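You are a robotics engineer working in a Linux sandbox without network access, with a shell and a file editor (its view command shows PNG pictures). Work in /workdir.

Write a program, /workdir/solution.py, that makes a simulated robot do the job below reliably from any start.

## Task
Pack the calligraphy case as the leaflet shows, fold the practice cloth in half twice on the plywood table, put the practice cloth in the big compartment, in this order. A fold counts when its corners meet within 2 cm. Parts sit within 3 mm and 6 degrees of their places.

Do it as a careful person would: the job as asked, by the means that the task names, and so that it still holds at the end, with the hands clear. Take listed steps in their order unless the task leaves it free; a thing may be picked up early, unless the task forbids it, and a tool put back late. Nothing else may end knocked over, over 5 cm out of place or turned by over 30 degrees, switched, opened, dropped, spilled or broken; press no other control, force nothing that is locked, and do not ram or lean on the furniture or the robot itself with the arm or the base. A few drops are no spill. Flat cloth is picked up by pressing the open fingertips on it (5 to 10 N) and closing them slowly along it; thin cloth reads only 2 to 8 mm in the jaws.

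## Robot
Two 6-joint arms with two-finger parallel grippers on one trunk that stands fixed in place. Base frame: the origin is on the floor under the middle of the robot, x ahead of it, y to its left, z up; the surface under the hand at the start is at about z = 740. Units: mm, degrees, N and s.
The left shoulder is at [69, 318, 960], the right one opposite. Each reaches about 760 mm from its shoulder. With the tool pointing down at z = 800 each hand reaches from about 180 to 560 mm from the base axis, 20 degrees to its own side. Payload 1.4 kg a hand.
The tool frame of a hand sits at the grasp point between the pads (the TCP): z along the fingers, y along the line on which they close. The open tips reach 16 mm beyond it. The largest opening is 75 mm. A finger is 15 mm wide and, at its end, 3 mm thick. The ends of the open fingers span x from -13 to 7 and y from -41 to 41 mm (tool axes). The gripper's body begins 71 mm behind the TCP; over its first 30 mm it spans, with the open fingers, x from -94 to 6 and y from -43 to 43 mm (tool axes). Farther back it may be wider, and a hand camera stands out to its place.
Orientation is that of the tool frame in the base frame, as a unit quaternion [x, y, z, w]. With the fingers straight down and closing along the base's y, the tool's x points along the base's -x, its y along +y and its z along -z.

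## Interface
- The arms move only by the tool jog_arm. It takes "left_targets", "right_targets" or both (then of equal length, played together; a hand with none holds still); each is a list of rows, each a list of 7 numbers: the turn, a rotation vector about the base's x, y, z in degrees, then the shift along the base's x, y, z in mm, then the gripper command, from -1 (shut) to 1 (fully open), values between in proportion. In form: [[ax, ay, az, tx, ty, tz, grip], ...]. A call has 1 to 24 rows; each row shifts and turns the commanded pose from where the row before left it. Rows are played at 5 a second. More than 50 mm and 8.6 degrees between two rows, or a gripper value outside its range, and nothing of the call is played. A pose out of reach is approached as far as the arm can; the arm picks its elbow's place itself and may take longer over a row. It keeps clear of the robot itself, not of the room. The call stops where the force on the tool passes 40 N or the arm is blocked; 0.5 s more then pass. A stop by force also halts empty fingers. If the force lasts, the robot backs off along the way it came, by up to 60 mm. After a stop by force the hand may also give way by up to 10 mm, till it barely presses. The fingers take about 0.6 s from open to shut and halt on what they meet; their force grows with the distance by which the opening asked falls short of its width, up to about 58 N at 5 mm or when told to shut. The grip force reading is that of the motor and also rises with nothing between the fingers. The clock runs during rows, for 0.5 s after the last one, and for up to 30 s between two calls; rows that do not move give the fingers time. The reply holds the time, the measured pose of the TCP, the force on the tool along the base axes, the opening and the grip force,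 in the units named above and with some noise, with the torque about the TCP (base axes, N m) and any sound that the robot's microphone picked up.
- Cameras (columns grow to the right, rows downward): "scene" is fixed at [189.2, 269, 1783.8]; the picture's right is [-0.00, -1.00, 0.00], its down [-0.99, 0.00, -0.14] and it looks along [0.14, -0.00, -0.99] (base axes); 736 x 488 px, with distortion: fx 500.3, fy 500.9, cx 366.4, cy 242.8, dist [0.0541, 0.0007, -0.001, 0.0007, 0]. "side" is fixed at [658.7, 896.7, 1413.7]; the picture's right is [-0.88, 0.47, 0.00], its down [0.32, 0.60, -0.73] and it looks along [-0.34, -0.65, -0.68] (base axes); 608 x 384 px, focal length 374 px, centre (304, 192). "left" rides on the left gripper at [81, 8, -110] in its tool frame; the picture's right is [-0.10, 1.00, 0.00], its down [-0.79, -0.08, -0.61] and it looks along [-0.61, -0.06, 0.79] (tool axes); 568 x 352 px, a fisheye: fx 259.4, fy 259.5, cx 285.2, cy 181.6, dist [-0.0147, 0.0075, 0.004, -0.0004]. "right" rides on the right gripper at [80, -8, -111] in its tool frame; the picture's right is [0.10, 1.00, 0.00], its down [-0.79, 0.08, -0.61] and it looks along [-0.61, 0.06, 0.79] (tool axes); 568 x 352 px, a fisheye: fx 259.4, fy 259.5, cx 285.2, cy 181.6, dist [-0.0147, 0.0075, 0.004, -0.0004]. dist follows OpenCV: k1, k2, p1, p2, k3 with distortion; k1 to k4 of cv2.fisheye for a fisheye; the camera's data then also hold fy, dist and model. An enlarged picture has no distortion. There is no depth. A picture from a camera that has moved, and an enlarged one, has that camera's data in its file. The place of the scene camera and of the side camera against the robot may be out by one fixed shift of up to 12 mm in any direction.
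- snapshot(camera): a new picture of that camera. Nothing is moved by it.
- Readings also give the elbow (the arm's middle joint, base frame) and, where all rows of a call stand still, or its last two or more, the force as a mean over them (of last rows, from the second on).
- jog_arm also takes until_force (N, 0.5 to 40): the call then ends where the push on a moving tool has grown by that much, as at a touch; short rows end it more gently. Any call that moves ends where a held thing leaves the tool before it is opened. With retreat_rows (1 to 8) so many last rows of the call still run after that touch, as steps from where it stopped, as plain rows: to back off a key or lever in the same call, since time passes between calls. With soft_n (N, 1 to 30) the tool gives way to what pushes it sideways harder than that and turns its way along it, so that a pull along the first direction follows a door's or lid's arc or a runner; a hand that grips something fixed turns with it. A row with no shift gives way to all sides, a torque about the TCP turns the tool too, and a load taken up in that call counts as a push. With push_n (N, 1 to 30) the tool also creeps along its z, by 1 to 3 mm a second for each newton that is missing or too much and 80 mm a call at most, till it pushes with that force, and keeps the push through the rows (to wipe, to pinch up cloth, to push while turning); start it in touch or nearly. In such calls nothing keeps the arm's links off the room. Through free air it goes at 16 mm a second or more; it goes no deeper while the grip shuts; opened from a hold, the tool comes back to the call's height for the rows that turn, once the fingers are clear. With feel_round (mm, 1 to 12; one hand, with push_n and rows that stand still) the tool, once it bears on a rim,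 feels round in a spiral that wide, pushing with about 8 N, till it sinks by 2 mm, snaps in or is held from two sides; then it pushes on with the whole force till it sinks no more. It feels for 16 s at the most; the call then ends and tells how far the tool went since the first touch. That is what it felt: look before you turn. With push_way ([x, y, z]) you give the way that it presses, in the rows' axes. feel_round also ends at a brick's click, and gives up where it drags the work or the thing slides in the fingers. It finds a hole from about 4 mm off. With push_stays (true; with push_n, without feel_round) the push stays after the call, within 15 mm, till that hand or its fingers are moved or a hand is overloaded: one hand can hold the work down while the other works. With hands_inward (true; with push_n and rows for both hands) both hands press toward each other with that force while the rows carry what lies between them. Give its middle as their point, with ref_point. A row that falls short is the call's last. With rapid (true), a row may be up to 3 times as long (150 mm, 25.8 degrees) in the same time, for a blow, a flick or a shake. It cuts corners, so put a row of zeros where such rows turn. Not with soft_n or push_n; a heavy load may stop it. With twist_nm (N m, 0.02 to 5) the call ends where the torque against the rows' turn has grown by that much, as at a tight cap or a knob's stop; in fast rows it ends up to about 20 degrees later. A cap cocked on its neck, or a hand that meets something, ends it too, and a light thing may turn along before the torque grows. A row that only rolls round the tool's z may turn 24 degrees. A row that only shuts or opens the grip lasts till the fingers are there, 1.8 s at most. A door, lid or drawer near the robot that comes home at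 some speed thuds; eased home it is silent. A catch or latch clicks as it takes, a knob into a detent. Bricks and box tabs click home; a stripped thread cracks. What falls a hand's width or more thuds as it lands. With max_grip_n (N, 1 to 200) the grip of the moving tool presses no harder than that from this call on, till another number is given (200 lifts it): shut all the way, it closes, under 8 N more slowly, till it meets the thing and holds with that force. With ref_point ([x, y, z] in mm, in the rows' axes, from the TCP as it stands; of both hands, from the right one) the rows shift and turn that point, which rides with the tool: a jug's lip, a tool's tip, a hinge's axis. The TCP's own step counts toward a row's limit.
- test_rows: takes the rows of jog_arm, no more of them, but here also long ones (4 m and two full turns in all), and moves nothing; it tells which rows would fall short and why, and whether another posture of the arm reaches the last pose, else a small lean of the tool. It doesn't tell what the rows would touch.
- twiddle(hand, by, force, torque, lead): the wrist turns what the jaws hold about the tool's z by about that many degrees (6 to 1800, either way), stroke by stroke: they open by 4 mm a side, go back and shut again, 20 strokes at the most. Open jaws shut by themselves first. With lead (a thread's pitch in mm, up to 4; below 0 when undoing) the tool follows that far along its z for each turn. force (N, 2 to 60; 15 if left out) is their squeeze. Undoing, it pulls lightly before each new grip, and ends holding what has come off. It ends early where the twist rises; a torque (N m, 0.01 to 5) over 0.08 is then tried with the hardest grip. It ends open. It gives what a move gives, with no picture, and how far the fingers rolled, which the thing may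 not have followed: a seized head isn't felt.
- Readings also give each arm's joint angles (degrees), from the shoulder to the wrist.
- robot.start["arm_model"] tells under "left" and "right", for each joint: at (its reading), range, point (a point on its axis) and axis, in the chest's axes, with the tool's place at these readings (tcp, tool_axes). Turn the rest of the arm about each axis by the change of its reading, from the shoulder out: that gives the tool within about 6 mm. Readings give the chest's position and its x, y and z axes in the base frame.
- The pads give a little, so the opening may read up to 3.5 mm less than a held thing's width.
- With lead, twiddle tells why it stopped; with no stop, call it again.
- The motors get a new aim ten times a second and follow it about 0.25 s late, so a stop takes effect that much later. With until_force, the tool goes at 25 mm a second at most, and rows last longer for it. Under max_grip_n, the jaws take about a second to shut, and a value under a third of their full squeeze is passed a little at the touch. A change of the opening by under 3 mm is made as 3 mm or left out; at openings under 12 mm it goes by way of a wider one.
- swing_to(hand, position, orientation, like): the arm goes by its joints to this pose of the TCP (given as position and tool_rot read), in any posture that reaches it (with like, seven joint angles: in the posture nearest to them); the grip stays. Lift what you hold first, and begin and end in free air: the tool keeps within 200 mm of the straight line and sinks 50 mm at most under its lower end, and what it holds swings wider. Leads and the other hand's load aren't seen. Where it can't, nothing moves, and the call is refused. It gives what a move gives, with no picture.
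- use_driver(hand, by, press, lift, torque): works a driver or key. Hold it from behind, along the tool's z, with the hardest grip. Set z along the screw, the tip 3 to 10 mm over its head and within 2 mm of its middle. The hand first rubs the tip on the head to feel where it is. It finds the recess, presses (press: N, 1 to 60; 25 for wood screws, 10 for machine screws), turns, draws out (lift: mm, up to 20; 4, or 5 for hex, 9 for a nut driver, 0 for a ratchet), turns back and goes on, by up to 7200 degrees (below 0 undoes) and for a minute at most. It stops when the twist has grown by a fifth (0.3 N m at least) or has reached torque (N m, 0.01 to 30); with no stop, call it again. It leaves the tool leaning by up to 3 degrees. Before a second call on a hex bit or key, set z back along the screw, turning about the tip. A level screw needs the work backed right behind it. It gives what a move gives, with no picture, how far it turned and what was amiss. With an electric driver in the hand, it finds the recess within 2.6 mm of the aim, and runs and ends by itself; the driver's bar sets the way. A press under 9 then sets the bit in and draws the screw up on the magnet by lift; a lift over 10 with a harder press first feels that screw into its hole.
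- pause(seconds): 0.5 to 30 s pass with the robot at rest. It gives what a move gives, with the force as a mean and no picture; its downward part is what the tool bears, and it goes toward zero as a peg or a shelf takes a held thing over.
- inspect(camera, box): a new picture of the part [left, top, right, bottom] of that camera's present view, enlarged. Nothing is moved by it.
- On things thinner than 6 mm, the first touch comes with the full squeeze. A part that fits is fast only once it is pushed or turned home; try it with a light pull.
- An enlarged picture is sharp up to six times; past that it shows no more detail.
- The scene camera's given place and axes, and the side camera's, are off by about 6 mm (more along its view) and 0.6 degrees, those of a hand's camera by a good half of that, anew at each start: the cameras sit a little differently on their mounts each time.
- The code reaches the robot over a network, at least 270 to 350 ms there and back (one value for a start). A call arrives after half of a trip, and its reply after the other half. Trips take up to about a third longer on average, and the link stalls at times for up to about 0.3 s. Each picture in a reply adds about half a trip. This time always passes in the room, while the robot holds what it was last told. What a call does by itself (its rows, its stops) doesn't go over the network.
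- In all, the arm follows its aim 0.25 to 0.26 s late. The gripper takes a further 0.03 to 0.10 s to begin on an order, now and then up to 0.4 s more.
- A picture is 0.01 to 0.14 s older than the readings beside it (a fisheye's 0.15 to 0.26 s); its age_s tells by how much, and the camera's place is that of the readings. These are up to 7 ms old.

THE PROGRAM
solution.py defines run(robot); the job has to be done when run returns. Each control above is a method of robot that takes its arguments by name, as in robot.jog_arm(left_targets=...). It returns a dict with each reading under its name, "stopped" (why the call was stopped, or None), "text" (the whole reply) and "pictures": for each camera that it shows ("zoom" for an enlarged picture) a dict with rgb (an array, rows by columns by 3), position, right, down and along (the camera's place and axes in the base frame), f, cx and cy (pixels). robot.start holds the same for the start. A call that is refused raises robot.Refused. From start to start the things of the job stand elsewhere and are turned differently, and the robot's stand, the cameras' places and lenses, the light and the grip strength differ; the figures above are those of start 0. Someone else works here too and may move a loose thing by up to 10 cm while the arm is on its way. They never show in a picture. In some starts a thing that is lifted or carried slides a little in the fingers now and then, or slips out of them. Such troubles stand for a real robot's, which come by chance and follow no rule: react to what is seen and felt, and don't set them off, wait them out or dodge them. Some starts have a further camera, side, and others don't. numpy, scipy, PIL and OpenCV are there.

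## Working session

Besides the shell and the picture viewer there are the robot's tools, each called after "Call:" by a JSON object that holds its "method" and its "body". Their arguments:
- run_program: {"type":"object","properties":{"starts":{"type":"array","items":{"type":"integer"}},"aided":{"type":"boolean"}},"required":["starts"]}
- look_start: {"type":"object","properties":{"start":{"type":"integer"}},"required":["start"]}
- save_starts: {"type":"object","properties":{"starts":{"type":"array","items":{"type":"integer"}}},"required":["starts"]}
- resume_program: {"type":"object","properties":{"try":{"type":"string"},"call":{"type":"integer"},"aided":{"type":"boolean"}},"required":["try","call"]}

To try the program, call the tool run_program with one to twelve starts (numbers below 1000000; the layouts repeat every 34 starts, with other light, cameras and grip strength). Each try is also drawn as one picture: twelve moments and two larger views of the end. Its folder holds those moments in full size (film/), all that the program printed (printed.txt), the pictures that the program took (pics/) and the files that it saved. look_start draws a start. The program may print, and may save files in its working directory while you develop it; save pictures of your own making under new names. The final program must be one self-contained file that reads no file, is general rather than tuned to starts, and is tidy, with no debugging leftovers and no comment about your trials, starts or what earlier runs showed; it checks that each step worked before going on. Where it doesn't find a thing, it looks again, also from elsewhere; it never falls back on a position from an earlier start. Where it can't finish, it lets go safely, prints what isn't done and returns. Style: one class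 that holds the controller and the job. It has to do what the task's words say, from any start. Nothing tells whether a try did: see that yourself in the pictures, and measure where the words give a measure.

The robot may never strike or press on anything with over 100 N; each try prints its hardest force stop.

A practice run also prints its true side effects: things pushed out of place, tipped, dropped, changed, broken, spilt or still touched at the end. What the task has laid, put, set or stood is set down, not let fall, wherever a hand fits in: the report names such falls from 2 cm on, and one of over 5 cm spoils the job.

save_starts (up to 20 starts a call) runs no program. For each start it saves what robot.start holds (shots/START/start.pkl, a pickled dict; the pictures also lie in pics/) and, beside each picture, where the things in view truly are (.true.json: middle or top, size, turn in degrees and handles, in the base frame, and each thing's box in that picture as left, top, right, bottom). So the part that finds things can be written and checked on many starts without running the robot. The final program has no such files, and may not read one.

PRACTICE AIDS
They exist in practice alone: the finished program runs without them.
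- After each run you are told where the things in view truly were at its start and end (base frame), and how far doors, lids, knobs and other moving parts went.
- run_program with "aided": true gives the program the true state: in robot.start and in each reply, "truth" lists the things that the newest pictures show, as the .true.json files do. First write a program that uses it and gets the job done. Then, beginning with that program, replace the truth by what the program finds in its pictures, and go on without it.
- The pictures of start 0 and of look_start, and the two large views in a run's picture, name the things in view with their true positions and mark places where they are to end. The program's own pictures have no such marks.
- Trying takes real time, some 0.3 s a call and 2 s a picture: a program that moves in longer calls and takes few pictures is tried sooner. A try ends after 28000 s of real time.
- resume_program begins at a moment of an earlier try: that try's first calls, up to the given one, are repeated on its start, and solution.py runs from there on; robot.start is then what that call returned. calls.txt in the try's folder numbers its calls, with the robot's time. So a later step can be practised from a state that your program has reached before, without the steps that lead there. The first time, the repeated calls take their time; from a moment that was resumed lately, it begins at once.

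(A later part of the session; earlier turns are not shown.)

```bash
cd /workdir; wc -l src/*.py dev/main.py; cat src/38_cloth_model.py
```

```text
   190 src/10_geometry.py
   293 src/20_vision.py
   197 src/30_things.py
    60 src/35_ground.py
   336 src/37_search.py
   169 src/38_cloth_model.py
   381 src/40_control.py
    78 src/50_find.py
   408 src/60_parts.py
   281 src/70_cloth.py
    34 src/90_run.py
  2427 dev/main.py
  4854 total
# ------------------------------------------------------------------------------------------- cloth

CLOTH = np.array([343.0, 274.0])
# Each hand pinches the cloth this far from its edge, which leaves the span between the two.
MARGIN, PINCH_GAP = 21.0, 50.0
SPAN = CLOTH[1] - 2 * MARGIN
SCOOP_GAP, SCOOP_ROLL = 32.0, 46.0


def fingertips(yaw, tilt):
    """The tool pose that has the lower edge of the fingertips at the origin."""
    T = hand_pose(np.zeros(3), yaw, tilt)
    return lift(5.6 * np.abs(T[..., 2, 0])) @ T @ lift(-16)


def clearance(left, right):
    """The room between the arms for each pair of tool poses, with balls standing for the links."""
    balls = []
    for hand, T in zip(SIDE, (left, right)):
        top, elbow, bend, wrist = map(origin, chain(hand, backward(hand, T))[1:5])
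        arm = np.stack([top, (top + elbow) / 2, elbow, (elbow + bend) / 2, bend, wrist], -2)
        tool = apply(T, [(0, 0, 0), (-22, 0, -38), (-58, 0, -90), (-25, 0, -90), (81, 0, -110)])
        balls.append(np.concatenate([arm, tool], -2))
    radii = np.array([70, 70, 84, 66, 80, 76, 20, 34, 50, 50, 44])
    return (norm(balls[0][:, None, :, None] - balls[1][:, None]) - radii[:, None] - radii).min((2, 3))


def skimming(T, gap, height):
    """The tool pose moved up or down so that its open fingertips are that high over the table."""
    tips = apply(T, np.c_[(*grid((-5.9, 5.3), (-gap / 2 - 3, gap / 2 + 3)), np.full(4, 16.0))])
    return lift(TABLE + height - tips[:, 2].min()) @ T


def scooping(crease, depth, roll, gap):
    """The frame between the fingertips when the lower one is that far under a crease.

    Here and below a crease runs along its frame's y, with the flaps toward x.
    """
    return crease @ shift((depth, 0, 0)) @ turn(Y, -roll) @ shift((gap / 2, 0, 0))


def laying(spine):
    """Frames of the hanging cloth's middle as it is dragged down flat.

    The flaps touch down in a nearly level sweep: a flap that is lowered onto its edge curls under.
    """
    out, up = (250, 250, 195, 160, 95, 42, 25, 0), (176, 166, 150, 128, 75, 24, 8, 5)
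    return spine @ shift(np.c_[out, np.zeros(8), up]) @ turn(Y, -40)


def hoisting(start, end):
    """Frames of the cloth's middle as it is pinched, lifted till it hangs free and brought to a frame."""
    top, steps = lift(186) @ start, np.linspace(0, 1, 5)[:-1]
    across = shift(np.outer(steps, origin(end - top))) @ top @ [twist(k * untwist(inverse(top) @ end) * (1, 1, 1, 0, 0, 0)) for k in steps]
    return np.array([start, lift(25) @ start, lift(75) @ start, *across])


def turning_over(spine, peak=46, slack=16, back=10, more=2):
    """Frames of the left fingertips as they lay their end of the spine on the other end."""
    angle = np.r_[np.arange(10, 180, 20), 180]
    late, arch = (angle / 180) ** 2, np.sin(np.radians(angle))
    return (spine @ shift(np.c_[-back * late, -more * late, 9 + 0 * late]) @ turn(Y, -SCOOP_ROLL - (peak - SCOOP_ROLL) * arch)
            @ turn(Z, -angle) @ shift(np.outer(SPAN / 2 - slack * arch, (0, 1, 0))))


def towing(crease, case, depth=6, roll=SCOOP_ROLL, gap=SCOOP_GAP):
    """Frames of the fingertips that take a crease and draw it over the wall into the compartment."""
    end, hold = case @ shift((0, 42, 5)) @ turn(Z, 90), scooping(crease, depth, roll, gap)
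    far, aside, _ = origin(inverse(end) @ hold)
    out = np.r_[far - 12, np.linspace(far - 45, 100, 4), 55, 22, 7, 0]
    up = np.r_[46, np.full(4, 70), 62, 36, 18, 9]
    left = np.clip((out - 100) / (far - 112), 0, 1)
    way = (end @ shift(np.c_[out, aside * left, up]) @ turn(Z, heading((inverse(end) @ crease)[:3, X]) * left)
           @ turn(Y, -np.interp(out, (7, 22), (32, roll))))
    return np.array([hold, lift(15) @ hold, *way])


def cloth_outline(view, table, blanked):
    """The points round the patch on the table that has the cloth's colour and most of its red print."""
    low = table.min(0)
    tint = tints(plan_view(view, low, table.max(0), TABLE + 4, 1.0)) - view.white
    red, blue, bright = np.moveaxis(cv2.GaussianBlur(tint, (3, 3), 0), -1, 0)
    mask = np.uint8((red < 0.3) & (np.abs(blue - 0.07) < 0.17) & (bright > -1))
    mask *= cover(np.zeros_like(mask), table - low, 1)
    for body in blanked:
        cover(mask, shadow(view, apply(body.pose, body.shape.points), TABLE + 4) - low, 0)
    for operation in (cv2.MORPH_CLOSE, cv2.MORPH_OPEN):
        mask = cv2.morphologyEx(mask, operation, np.ones((7, 7)))
    outlines, _ = cv2.findContours(mask, cv2.RETR_EXTERNAL, cv2.CHAIN_APPROX_NONE)
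    red = np.nan_to_num(red)
    printed = cv2.GaussianBlur(red, (0, 0), 1.5) - cv2.GaussianBlur(red, (0, 0), 6) > 0.04
    printed &= cv2.erode(mask, np.ones((15, 15))) > 0
    shares = [printed[cv2.drawContours(np.zeros_like(mask), [line], 0, 1, -1) > 0].sum() for line in outlines]
    if max(shares, default=0) < 300:
        return None
    return np.float32(low + outlines[np.argmax(shares)][:, 0, ::-1])


def cloth_shape(points):
    """The rectangle round an outline, and the outline's corners.

    The corners are indexed by their side along the rectangle's x, then y, the lower first.
    """
    middle, _, angle = cv2.minAreaRect(points)
    frame = shift((*middle, TABLE + 1)) @ turn(Z, (angle + 45) % 90 - 45)
    points = np.c_[points, np.full(len(points), TABLE + 1)]
    flat = apply(inverse(frame), points)[:, :2]
    corners = points[[[(flat @ (x, y)).argmax() for y in (-1, 1)] for x in (-1, 1)]]
    return Record(frame=frame, size=np.ptp(flat, axis=0), corners=corners, points=points,
                  area=cv2.contourArea(np.float32(flat)))


def near_side(cloth, frame, ys):
    """The points of an outline that are lowest along a frame's x, at these places along its y."""
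    flat = apply(inverse(frame), cloth.points)
    return apply(frame, [(flat[np.abs(flat[:, 1] - y) < 10, 0].min(), y, 0) for y in ys])


def crease_between(right, left):
    return shift((right + left) / 2) @ turn(Z, heading(left - right) - 90)


def middle_line(cloth):
    """The frame of the line that halves the open cloth."""
    frame = crease_between(*cloth.corners.mean(0))
    return crease_between(*(near_side(cloth, frame @ turn(Z, angle), [0])[0] for angle in (90, -90)))


def cloth_tints(view, frame, xs, ys):
    """The tints on a grid in a frame's plane; NaN where the camera does not see it."""
    points = apply(frame, np.stack(np.broadcast_arrays(xs[:, None], ys, 0.0), -1))
    uv = project(view, points)
    seen = in_picture(view, uv)
    for body in riders(view):
        seen &= ~hidden(body, origin(eye_pose(view)), points.reshape(-1, 3)).reshape(seen.shape)
    return np.where(seen[..., None], tints(sample(view.picture['rgb'], uv)) - view.white, np.nan)


def mean_seen(values, axis):
    return np.nansum(values, axis) / np.where(np.isnan(values).all(axis), np.nan, np.isfinite(values).sum(axis))


def red_lines(profile):
    """How much redder than its surroundings each place is, in a profile with steps of 0.5 mm."""
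    seen, red = np.isfinite(profile) * 1.0, np.nan_to_num(profile)
    near, wide = (gaussian_filter1d(red, s) / (gaussian_filter1d(seen, s) + 1e-6) for s in (2.5, 10))
    return (near - wide) * (gaussian_filter1d(seen, 4) > 0.9)


def edge_distance(view, frame):
    """How far from a frame's origin, against its y, the cloth ends on the plywood; None if unseen."""
    ys = np.arange(12, -48, -0.5)
    wood = mean_seen(cloth_tints(view, frame, np.arange(-14, 15, 2.0), ys)[..., 1], 0) < -0.08
    return -ys[wood.argmax()] if wood.any() else None


def print_offset(view, frame, lines, gathers=(0,)):
    """Where along a frame's x the middle of the cloth is, by the red lines at these distances from it.

    The frame's y points into the cloth. A pinch has drawn the lines in by one of the gathers.
    """
    xs = np.arange(-200, 200, 0.5)
    red = red_lines(mean_seen(cloth_tints(view, frame, xs, np.arange(8, 40, 2.0))[..., 0], 1))
    offset, gather = grid(np.arange(-26, 26, 0.5), gathers)
    score = sum(np.interp(offset + side * (line - gather), xs, red) / (1 + line / 80)
                for line in lines for side in (1, -1))
    return Record(offset=offset[score.argmax()], gather=gather[score.argmax()], score=score.max())
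```

```bash
cd /workdir; cat src/70_cloth.py
```

```text
    # ------------------------------------------------------------------------- planning the cloth

    def keep_out(self):
        return np.maximum(self.obstacles(), widened(height_field([self.trunk]), 12))

    def postures(self, hand, tips, spin, field, last, gap):
        """The best tool poses that have the fingertips at a frame, with their costs and angles.

        Where the hand takes hold, open by gap, it has no last angles and does not roll.
        """
        tilt, roll = grid(np.arange(-45, 46, 5), [0] if last is None else np.arange(-60, 61, 5))
        T = tips @ turn(Y, roll) @ fingertips(spin, tilt)
        margin = np.minimum(self.reach_margin(hand, T), self.reach_margin(hand, lift(12) @ T))
        cost = (tilt / (10 if last is None else 20)) ** 2 + (roll / 12) ** 2 + np.maximum(0, 9 - margin)
        if last is not None:
            cost += ((tilt - last[0]) / 12) ** 2 + ((roll - last[1]) / 20) ** 2
        best = np.flatnonzero(margin > 2.5)
        best = best[cost[best].argsort()[:80]]
        points, keep_off = hand_points(0, gap + 8 if last is None else 26)
        room = (headroom(field, apply(T[best], points)) - keep_off)[:, points[:, 2] < -12].min(1, initial=99)
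        cost, best = (cost[best] + np.maximum(0, 6 - room))[room > 0], best[room > 0]
        return Record(poses=T[best], costs=cost, angles=np.c_[tilt, roll][best])

    def solo(self, hand, frames, field, spins=(90, -90), angles=None):
        """The cheapest way for a hand to hold a crease through its frames; without angles, to scoop it first."""
        best = Record(cost=np.inf)
        for spin in spins:
            plan, last = Record(cost=0, hand=hand, frames=frames, path=[]), angles
            for frame in frames:
                options = self.postures(hand, frame, spin, field, last, SCOOP_GAP)
                plan.cost += options.costs.min(initial=np.inf)
                if plan.cost >= best.cost:
                    break
                last = options.angles[options.costs.argmin()]
                plan.path.append(options.poses[options.costs.argmin()])
            best = min(best, plan, key=lambda plan: plan.cost)
        return best

    def duet(self, frames, field):
        """The cheapest way for both hands to pinch a crease and hold it through its frames."""
        best = Record(cost=np.inf)
        for spins in ((90, 90), (90, -90)):
            plan, last = Record(cost=0, frames=frames, paths={hand: [] for hand in SIDE}), [None, None]
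            for frame in frames:
                left, right = both = [
                    self.postures(hand, frame @ shift((0, SIDE[hand] * SPAN / 2, 0)), spin, field, angles, PINCH_GAP)
                    for hand, spin, angles in zip(SIDE, spins, last)]
                room = clearance(left.poses, right.poses)
                costs = np.where(room > 8, left.costs[:, None] + right.costs + np.maximum(0, 35 - room) / 2, np.inf)
                plan.cost += costs.min(initial=np.inf)
                if plan.cost >= best.cost:
                    break
                chosen = np.unravel_index(costs.argmin(), costs.shape)
                last = [options.angles[k] for options, k in zip(both, chosen)]
                for hand, options, k in zip(SIDE, both, chosen):
                    plan.paths[hand].append(options.poses[k])
            best = min(best, plan, key=lambda plan: plan.cost)
        return best

    def lies_free(self, spine, field):
        """Whether the once folded cloth would lie on bare table with its spine there."""
        points = apply(spine, np.c_[(*grid(np.linspace(-10, 185, 16), np.linspace(-150, 150, 20)), np.full(320, 3.0))])
        table = np.float32(self.table)
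        return (headroom(field, points).min() > 0
                and all(cv2.pointPolygonTest(table, tuple(point[:2]), False) > 0 for point in points))

    def plan_folds(self, cloth):
        """Choose the place for the folds, and the hands' ways through both of them."""
        hold, field, case, options = middle_line(cloth), self.keep_out(), self.case.pose, []
        for x, y in zip(*grid(np.arange(250, 440, 20), (345, 365, 385))):
            spine = shift((x, case[Y, 3] + y, TABLE + 1))
            if self.lies_free(spine @ shift((-15, 0, 0)), field):
                frames = np.array([*hoisting(hold, laying(spine)[0]), *laying(spine)])
                flip = self.solo('left', turning_over(spine), field, [90], (0, 0))
                hems = apply(laying(spine)[0], [(0, -140, 0), (0, 140, 0)]) + (35, 0, -165)
                cost = (2 * flip.cost + ((x + 70 - case[X, 3]) / 40) ** 2 + (385 - y) / 20
                        + np.maximum(0, -headroom(field, hems)).max() / 4)
                options.append(Record(cost=cost + self.duet(frames[[0, -8, -1]], field).cost,
                                      flip=flip, spine=spine, frames=frames))
        for option in sorted(options, key=lambda option: option.cost):
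            plan = self.duet(option.frames, field)
            if np.isfinite(plan.cost + option.cost):
                plan.flip, plan.spine = option.flip.path, option.spine
                return plan
        raise RuntimeError('the arms cannot both reach the cloth')

    # --------------------------------------------------------------------------- handling the cloth

    def find_cloth(self, stowed=False):
        """Measure the cloth from above, with the arms out of the way; failing that, from the left hand."""
        blanked = [self.leaflet, *self.bodies(self.case if stowed else None)]
        for hand in SIDE:
            self.park(hand, 50)
        points = cloth_outline(self.scene_view(), self.table, blanked)
        if points is not None:
            close = cloth_outline(self.scene_view(origin(cloth_shape(points).frame), 700), self.table, blanked)
            points = points if close is None else close
        for y in (95, 360) if stowed else (360, 200):
            if points is None:
                self.travel('left', self.gaze('left', apply(self.case.pose, (-60, y, 0)), 230, tilt=-5), 75)
                points = cloth_outline(self.look('left'), self.table, blanked)
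        if points is None:
            raise RuntimeError('the cloth was not found')
        self.cloth = cloth_shape(points)

    def apart(self, poses, height):
        """The hands' poses that much higher, and as much farther from each other."""
        away = unit((origin(poses['left'] - poses['right'])) * (1, 1, 0))
        return {hand: self.raised(hand, shift(SIDE[hand] * height / 2 * away) @ T, height)
                for hand, T in poses.items()}

    def rise(self, height, pace=6):
        self.move({hand: lift(height) @ self.tool(hand) for hand in SIDE}, pace)

    def pressing(self, hand, count):
        """Commands, one a row, that bring a hand at rest to press down with its fingertips."""
        arm = self.arms[hand]
        lever, lead = levers(hand, arm.q, 16 * UP), backward(hand, arm.command) - arm.q
        wanted = (np.where(lever > 0, *LEADS) * np.minimum(np.abs(lever) / 60, 1)
                  - np.degrees(self.force * lever / 1000 / STIFFNESS))
        rows = np.arange(count)
        leads = lead + np.outer(np.minimum((rows + 1) / 3, 1), wanted - lead)
        return lift(0.3 * (rows % 2)) @ forward(hand, arm.q + leads)

    def rub(self, gap):
        """Bring the fingers of both hands slowly to a gap while their tips press down."""
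        gaps = {hand: arm.gap for hand, arm in self.arms.items()}
        done = np.r_[0, 0, 0, np.linspace(0, 1, 2 + int(max(abs(now - gap) for now in gaps.values()) / 6))]
        self.send({hand: self.pressing(hand, len(done)) for hand in SIDE},
                  {hand: np.clip((now + (gap - now) * done) / 37.5 - 1, -1, 1) for hand, now in gaps.items()})

    def set_gaps(self, gap, rows):
        """Open or shut both hands over so many rows, with the arms at rest."""
        for _ in range(3):
            if self.send({hand: np.repeat(arm.command[None], rows + 1, 0) for hand, arm in self.arms.items()},
                         {hand: np.interp(np.arange(rows + 1), (-1, rows - 1), (arm.grip, gap / 37.5 - 1))
                          for hand, arm in self.arms.items()}):
                return

    def print_under(self, hand, crease, lines, gathers=(0,)):
        """How the cloth's middle lies to a hand's fingertips, with the step that would lead there."""
        view, tool = self.hand_view(hand), self.tool(hand)
        tip = apply(tool, 16 * UP) - 5.6 * abs(tool[2, 0]) * UP
        frame = shift(tip - origin(crease)) @ crease @ turn(Z, 90 + 90 * SIDE[hand])
        found = print_offset(view, frame, lines, gathers)
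        edge = edge_distance(view, frame)
        found.miss = np.array([found.offset, 0 if edge is None else MARGIN - edge])
        found.step = shift(frame[:3, :2] @ found.miss)
        return found

    def straddle(self, crease, poses):
        """Press both hands' open fingertips down about the cloth's middle line, and give their poses."""
        for attempt in range(4):
            self.move({hand: [lift(14) @ T, lift(8) @ T] for hand, T in poses.items()}, 6)
            self.move(poses, 4)
            self.send({hand: self.pressing(hand, 4) for hand in SIDE})
            found = {hand: self.print_under(hand, crease, (0, 79)) for hand in SIDE}
            if max(np.abs(middle.miss).max() for middle in found.values()) <= 2.5 or attempt == 3:
                return poses
            self.rise(10)
            poses = {hand: found[hand].step @ T for hand, T in poses.items()}

    def hover(self, poses):
        """Bring both open hands to just above their poses."""
        for hand, T in self.apart(poses, 80).items():
            self.travel(hand, T, PINCH_GAP)
            self.look(hand)
        self.move({hand: [self.raised(hand, T, 40), lift(20) @ T] for hand, T in poses.items()}, 10, learn=True)

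    def pinch(self, plan):
        """Pinch up an even pleat along the cloth's middle with both hands. False if that fails.

        The fingers stop pressing before they shut, or the pleat would snap through and draw in cloth.
        """
        crease, poses = plan.frames[0], {hand: path[0] for hand, path in plan.paths.items()}
        self.hover(poses)
        poses = self.straddle(crease, poses)
        self.rub(self.stop_gap)
        self.rise(1.5, 4)
        self.set_gaps(0, 1)
        pleats = [self.print_under(hand, crease, (79, 158), np.arange(10, 50)) for hand in SIDE]
        if self.keep and all(abs(pleat.offset) < 5 and 18 < pleat.gather < 29 for pleat in pleats):
            self.move({hand: [lift(2) @ self.tool(hand), lift(25) @ poses[hand]] for hand in SIDE}, 8)
            return True
        self.set_gaps(PINCH_GAP, 3)
        self.rise(40, 10)
        return False

    def smooth(self, crease):
        """Press both hands on one half of the cloth and draw it away from the middle till all is flat."""
        field, sides = self.keep_out(), (1, -1) if crease[X, 3] < 400 else (-1, 1)
        for side in sides:
            plan = self.duet(crease @ shift(np.outer((55, 90, 125), (side, 0, 0))), field)
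            if np.isfinite(plan.cost):
                self.hover({hand: path[0] for hand, path in plan.paths.items()})
                self.move({hand: path[0] for hand, path in plan.paths.items()}, 4, press=5)
                self.move({hand: path[1:] for hand, path in plan.paths.items()}, 10, press=5)
                self.rise(30, 10)
                return

    def let_go(self, hands):
        """Open the fingers and draw them back from the cloth."""
        self.move({hand: lift(5) @ self.tool(hand) for hand in hands}, 6)
        for hand in hands:
            self.set_gap(hand, 20, 3)
        back = {hand: lift(6) @ self.tool(hand) @ lift(-28) for hand in hands}
        clear = self.apart(back, 70) if len(hands) > 1 else {hand: self.raised(hand, T, 70) for hand, T in back.items()}
        self.move({hand: [back[hand], clear[hand]] for hand in hands}, 12)

    def scoop(self, plan, gap=SCOOP_GAP, rows=2, skim=-0.5):
        """Take a crease by its faces, one finger under it and one over it."""
        hand, way = plan.hand, unit(plan.frames[0][:3, X] * (1, 1, 0))
        T = skimming(plan.path[0], gap, skim)
        over, high, low, near, close = (shift(up * UP - back * way) @ T
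                                        for back, up in ((40, 0), (36, 25), (30, 12), (26, 5), (16, 1)))
        self.travel(hand, self.raised(hand, over, 70), gap)
        self.look(hand)
        self.move({hand: [high, low, near]}, 10, learn=True)
        self.move({hand: [close, T]}, 5)
        self.set_gap(hand, 0, rows)
        return self.arms[hand].gap

    def flip(self, plan):
        self.move({'left': plan.flip[:-1]}, 12)

    force, stop_gap, keep = 10, 21, True

    def fold(self):
        self.find_cloth()
        for _ in range(5):
            plan = self.plan_folds(self.cloth)
            if self.pinch(plan):
                break
            self.smooth(plan.frames[0])
            self.find_cloth()
        else:
            raise RuntimeError('the cloth could not be pinched up evenly')
        self.move({hand: path[2:-7] for hand, path in plan.paths.items()}, 18)
        self.note(self.robot.pause(seconds=1.5))
        self.move({hand: path[-7:] for hand, path in plan.paths.items()}, 8)
        self.let_go(['right'])
        self.park('right', 30)
        self.flip(plan)
        self.move({'left': plan.flip[-1]}, 5)
        self.let_go(['left'])
        self.find_cloth()

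    def turn_round(self, quarter, angle, goal):
        """Press the left fingertips on the folded cloth, turn it by an angle and slide it to a place."""
        steps = np.linspace(0, 1, 13)
        middle = origin(quarter.frame)
        places = shift(middle + np.outer(np.minimum(2 * steps, 1), goal - middle) + 3 * UP)
        paths = [places @ turn(Z, spin + angle * steps) @ fingertips(0, 0) for spin in (-90, -75, -105, -120, -60, -135)]
        path = max(paths, key=lambda path: min(self.reach_margin('left', path).min(), 8))
        self.travel('left', self.raised('left', path[0], 60), 75)
        self.look('left')
        self.move({'left': [lift(25) @ path[0], lift(8) @ path[0]]}, 10)
        self.move({'left': path[0]}, 3, press=5)
        self.move({'left': path[1:]}, 24, press=5)
        self.move({'left': [lift(height) @ self.tool('left') for height in (10, 50)]}, 10)
        self.find_cloth()

    def stow(self):
        """Turn the folded cloth's thick crease toward the case, and draw it in by that."""
        goal = origin(self.cloth.frame).copy()
        goal[Y] = self.case.pose[Y, 3] + 395
        self.turn_round(self.cloth, 180, goal)
        for attempt in range(6):
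            depth, gap = ((6, 32), (18, 40), (12, 32))[attempt % 3]
            crease = crease_between(*near_side(self.cloth, self.cloth.frame @ turn(Z, 90), (-40, 40)))
            plan = self.solo('right', towing(crease, self.case.pose, depth, gap=gap), self.keep_out())
            if 2.4 < self.scoop(plan, gap) < (5.5 if attempt < 4 else 12):
                break
            self.set_gap('right', gap, 3)
            back = shift(-30 * crease[:3, X]) @ lift(3) @ self.tool('right')
            self.move({'right': [back, self.raised('right', back, 70)]}, 10)
            self.find_cloth()
        self.move({'right': [lift(2) @ self.tool('right'), *plan.path[1:]]}, 8)
        self.let_go(['right'])
        self.find_cloth(stowed=True)
```

```bash
cd /workdir; cat src/90_run.py; cat dev/sol_full.py dev/full_.py dev/trace_.py dev/rig.py
```

```text
    # ------------------------------------------------------------------------------- the whole job

    def withdraw(self):
        """Set down whatever a hand still holds, open both and take them clear."""
        for hand, arm in self.arms.items():
            if arm.grip < 1 and arm.gap < 60:
                points = hand_points(arm.gap)[0]
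                if arm.held:
                    points = np.vstack([points, apply(arm.hold, arm.held.skin)])
                room = headroom(self.obstacles(arm.held), apply(self.tool(hand), points)).min()
                if arm.held or arm.grip < -0.9:
                    self.move({hand: self.raised(hand, self.tool(hand), -max(room - 1, 0))}, 8)
                    self.release(hand, min(arm.gap + 16, 75))
        for hand in SIDE:
            self.park(hand, 50)

    def do(self):
        """Work through the steps; where one fails, let go and tell what is left."""
        steps = [('find the case and the parts', self.prepare),
                 *((f'pack the {part.name}', partial(self.pack, part)) for part in self.parts),
                 ('fold the cloth twice', self.fold),
                 ('put the cloth in the big compartment', self.stow)]
        try:
            while steps:
                steps[0][1]()
                steps.pop(0)
        except (RuntimeError, self.robot.Refused) as trouble:
            print(f'Stopped: {trouble}. Not done: {", ".join(name for name, _ in steps)}.')
        self.withdraw()


def run(robot):
    Job(robot).do()
import sys; sys.path.insert(0,'/workdir/dev')
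from full_ import *
"""dev only: the whole job, traced; works aided or not"""
from cl import *
import rig
BUDGET=1000
_get=Recorder.__getattr__
def limited(s,name):
    if STATE.n>BUDGET: raise KeyboardInterrupt('budget')
    return _get(s,name)
Recorder.__getattr__=limited
class Traced(Job):
    shots=0; tag=''
    def hand_view(s,hand):
        v=Job.hand_view(s,hand); STATE.view=v; return v
    def pack(s,part):
        checkpoint(s,'p%d'%[p is part for p in s.parts].index(True)); Job.pack(s,part)
        if part is s.parts[-1]: checkpoint(s,'packed')
    def scene_view(s,*a):
        v=Job.scene_view(s,*a); STATE.scene=v; return v
    def find_cloth(s,*a,**k):
        c=Job.find_cloth(s,*a,**k); cv2.imwrite(f'x{s.shots:02d}_cloth.png',STATE.scene.picture['rgb'][:,:,::-1]); s.shots+=1
        t=[x for x in (STATE.truth or []) if x['name']=='practice cloth']; txt=''
        if t: C=np.array(t[0]['own_corners']); txt=c_((C[[0,2,1]]-C[3])[:,:2])+f' spread {norm(C[:,None]-C).max():.0f}'
        log('## cloth size',c_(c.size),'at',c_(origin(c.frame)[:2]),'%.0f'%heading(c.frame[:3,0]),txt); return c
after(Job,'pinch',lambda r,s,plan:log('## pinch',r,said(),[s.arms[h].gap for h in SIDE]))
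after(Job,'scoop',lambda r,s,plan:log('## scoop',r))
def run(robot):
    j=STATE.job=Traced(Recorder(robot))
    try: j.do()
    except BaseException as e: log(traceback.format_exc()); print('CRASH',repr(e)[:200],'at call',STATE.n)
    log('## end')
"""dev only: logging of the part handling"""
from rig import *
import rig
def tru(name):
    t=STATE.truth if isinstance(STATE.truth,list) else STATE.truth.get('things',[]) if STATE.truth else []
    key={'beige brush':'beige writing brush','brown brush':'brown writing brush','paperweight':'brass paperweight','paste pot':'seal paste pot','ink stone':'ink stone','pot cover':'paste pot cover','stone cover':'ink stone cover','seal':'stone seal','ink bottle':'black ink bottle'}.get(name)
    return [(x['centre'],x['yaw'],x['tilt']) for x in t if x['name']==key]
def pose(T): return 'None' if T is None else f'{origin(T).round(1)} yaw {heading(T[:3,0]):.1f} lean {angle_between(T[:3,2],UP):.1f}'
def save(view,bodies,tag,others=(),scale=2):
    os.makedirs('ov',exist_ok=True); cv2.imwrite(f'ov/{STATE.n:04d}_{tag}.jpg',draw(view,[b for b in bodies if b.pose is not None],scale,others),[cv2.IMWRITE_JPEG_QUALITY,88])
def rec(r,part,view,spot,reach,field,others,expected=None):
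    log('recognise',part.name,f'merit {r.merit:.2f}',[(round(float(f.edges),2),round(float(f.colour),2)) for f in r.fits[:5]],pose(r.pose),'moved',None if expected is None else (origin(r.pose)-origin(expected)).round(1),'true',tru(part.name))
    if expected is not None: save(view,[part],'rec',others)
after(M,'recognise',rec)
def planned(r,s,part): 
    if r is None: return log('PLAN none',part.name)
    T=part.pose@r.entry.pose; log('PLAN',part.name,r.hand,'grasp',origin(r.grasp.pose).round(1),'cost',r.grasp.cost,round(r.cost),'' if r.entry is r.grasp else 'ASKEW %s'%untwist(inverse(r.grasp.pose)@r.entry.pose).round(),'tool',origin(T).round(),'tilt',round(angle_between(T[:3,2],-UP)),'q',true_links(r.hand,T,s.arms[r.hand].errors).round())
after(Job,'plan',planned)
after(Job,'destination',lambda r,s,part,plan:log('dest',pose(inverse(s.case.pose)@r[0]),r[1]))
after(Job,'pick',lambda r,s,part,plan:log('PICK',part.name,r,'gap',s.arms[plan.hand].gap))
def pre_hold(s,hand,view,resting=False): return s.arms[hand].hold,time.process_time()
def held(r,p,s,hand,view,resting=False):
    arm=s.arms[hand]; part=arm.held; d=untwist(arm.hold@inverse(p[0])); d[3:]=origin(arm.hold)-origin(p[0])
    txt=''
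    if hand=='right' and not resting:
        f=s.misfit(part,part.pose); txt=f'beside {f.beside:.2f} above {f.above:.1f} off {untwist(inverse(f.seat)@part.pose)}'
    log('hold',hand,r,LAST.fit.count,LAST.fit.share,'change',d,txt,'cpu',round(time.process_time()-p[1],2),'true',tru(part.name),'est',pose(part.pose)); save(view,[part,s.case,s.board],'hold',s.bodies(part))
after(Job,'measure_hold',held,pre_hold)
after(Job,'insert',lambda r,s,hand,part:log('INSERT',part.name,r))
def packed(r,s,part):
    f=s.misfit(part,part.pose); log('PACKED',part.name,f'beside {f.beside:.2f} above {f.above:.2f}')
after(Job,'pack',packed)
after(Job,'set_gap',lambda r,s,hand,gap,*a,**k:log('gap',hand,gap,'->',s.arms[hand].gap))
after(Job,'survey',lambda r,s:log('SURVEY',[(p.name,None if p.pose is None else origin(p.pose).round().tolist()) for p in s.parts if not p.packed]))
def guarded(robot,fn):
    robot=Recorder(robot); job=STATE.job=Job(robot)
    try: fn(job)
    except Exception as e:
        log(traceback.format_exc()); print('FAILED',repr(e)[:200],'at call',STATE.n)
after(Job,'aim',lambda r,s,hand,part,seat:log('aim mm',(r[0]*r[1])[[1,3,4,5]]))
def checkpoint(job,tag):
    d={k:v for k,v in vars(job).items() if k!='robot'}; pickle.dump((d,job.robot.start),open(f'ck_{STATE.n}_{tag}.pkl','wb'))
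def restore(job,f):
    d,start=pickle.load(open(f,'rb')); new=make_parts()
    for p,o in zip(new,d['parts']): p.pose,p.packed=o.pose,o.packed
    for k,shape in (('case',CASE),('board',BOARD),('rails',RAILS),('leaflet',LEAFLET),('trunk',TRUNK)): d[k].shape=shape
    d['parts']=new; vars(job).update(d); job.robot.start=start
after(Job,'plan_rake',lambda r,s,part:log('RAKE',part.name,r[0],origin(r[1][0]).round(),origin(r[1][-1]).round(),'tilt',round(angle_between(r[1][0][:3,2],-UP))))
"""dev only: recording proxy, replay, tracing, drawing"""
import os
os.environ['OMP_NUM_THREADS']=os.environ['OPENBLAS_NUM_THREADS']='1'
import sys,pickle,time,copy,functools,traceback,numpy as np,cv2
sys.path.insert(0,'/workdir/dev')
import main as M
from main import *
np.set_printoptions(precision=2,suppress=True,linewidth=220)
def pack(r):
    r=dict(r); r['pictures']={k:{**p,'rgb':cv2.imencode('.png',p['rgb'],[cv2.IMWRITE_PNG_COMPRESSION,1])[1]} for k,p in (r.get('pictures') or {}).items()}; return r
def unpack(r):
    r=dict(r); r['pictures']={k:{**p,'rgb':cv2.imdecode(p['rgb'],1)} for k,p in (r.get('pictures') or {}).items()}; return r
STATE=Record(f=None,n=0,t=0,truth={},depth=0,job=None)
def log(*a):
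    print(f'[{STATE.n:3d} {STATE.t:5.0f}]'+' '*STATE.depth,*a,file=STATE.f or sys.stdout,flush=True)
def seen(r):
    STATE.t=r.get('time_s',STATE.t)
    if r.get('truth'): STATE.truth=r['truth']
class Recorder:
    def __init__(s,robot):
        s.robot=robot; s.start=robot.start; s.Refused=robot.Refused; s.f=open('calls.pkl','wb'); pickle.dump(('start',{},pack(s.start)),s.f); STATE.f=open('log.txt','w'); seen(s.start)
    def __getattr__(s,name):
        def call(**kw):
            try: r=getattr(s.robot,name)(**kw)
            except s.Refused as e:
                log('REFUSED',name,e); pickle.dump((name,kw,str(e)),s.f); s.f.flush(); raise
            STATE.n+=1; seen(r); pickle.dump((name,kw,pack(r)),s.f); s.f.flush()
            if r.get('stopped') or 'out of reach' in r.get('text',''): log('STOP',name,r['text'][:300].replace('\n',' | '))
            return r
        return call
def calls(d):
    f=open(d+'/calls.pkl','rb'); out=[]
    while True:
        try: out.append(pickle.load(f))
        except (EOFError,pickle.UnpicklingError): return out
class Done(BaseException): pass
class Replay:
    class Refused(Exception): pass
    def __init__(s,d,until=None): s.c=calls(d); s.start=unpack(s.c[0][2]); s.k=0; s.until=until; STATE.n=0; seen(s.start)
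    def __getattr__(s,name):
        def call(**kw):
            s.k+=1
            if s.k>=len(s.c) or s.c[s.k][0]!=name or (s.until and STATE.n>=s.until): raise Done(s.k,name)
            r=s.c[s.k][2]
            if isinstance(r,str): raise s.Refused(r)
            STATE.n+=1; seen(r); return unpack(r)
        return call
def after(owner,name,fn,before=None):
    old=getattr(owner,name); static=isinstance(getattr(owner,'__dict__',{}).get(name),staticmethod)
    @functools.wraps(old)
    def new(*a,**k):
        pre=before(*a,**k) if before else None
        r=old(*a,**k)
        try: fn(r,*a,**k) if not before else fn(r,pre,*a,**k)
        except Exception: log('trace error',traceback.format_exc())
        return r
    setattr(owner,name,staticmethod(new) if static else new)
def draw(view,bodies,scale=1,others=(),colour=(0,255,0)):
    im=cv2.resize(view.picture['rgb'][:,:,::-1],None,fx=scale,fy=scale,interpolation=cv2.INTER_CUBIC)
    for b in bodies:
        for u in outline(view,b,3/scale,[*bodies,*others]).uv: cv2.circle(im,tuple(int(round(x*16)) for x in (u+.5)*scale-.5),8,colour,-1,cv2.LINE_AA,4)
    return im
LAST=Record(fit=None,n=0)
def keep(r,*a,**k): LAST.fit=r; LAST.n+=1
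after(M,'align',keep)
def pre(s,hand,view,*a,**k): LAST.n=0; return view.carrier.pose,time.process_time(),np.sqrt(np.diag(s.tool_doubt(hand)[1]))
after(Job,'localise',lambda r,p,s,hand,view,*a,**k:log('localise',hand,r,'tries',LAST.n,LAST.fit.count,LAST.fit.share,'corr',untwist(inverse(p[0])@view.carrier.pose),'sd',p[2],'cpu',round(time.process_time()-p[1],2)),pre)
after(Job,'find_mount',lambda r,s,hand,*a:log('mount',hand,r,origin(s.arms[hand].mount),untwist(inverse(s.arms[hand].given_mount)@s.arms[hand].mount)))
after(Job,'find_furniture',lambda r,s:log('case',untwist(s.case.pose),'board',untwist(s.board.pose),LAST.fit.share,'cam',untwist(inverse(camera_pose(s.robot.start['pictures']['scene']))@s.overhead.pose)))
def moved(r,s,paths,*a,**k):
    for h,p in paths.items():
        T=np.reshape(p,(-1,4,4))[-1]; N=s.tool(h); arm=s.arms[h]
        log('move',h,'' if r else 'STOPPED','to',origin(T).round(1),'err',(origin(N)-origin(T)).round(1),untwist(N@inverse(T))[:3].round(1),'lead',(backward(h,arm.command)-arm.q).round(1),'gap',arm.gap)
after(Job,'move',moved)
class Hybrid:
    """replays a recorded try up to a call, then goes on live"""
    def __init__(s,robot,d,until):
        s.live=Recorder(robot); s.old=Replay(d); s.start=s.old.start; s.until=until; s.Refused=(robot.Refused,Replay.Refused)
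    def __getattr__(s,name): return getattr(s.old if STATE.n<s.until else s.live,name)
```

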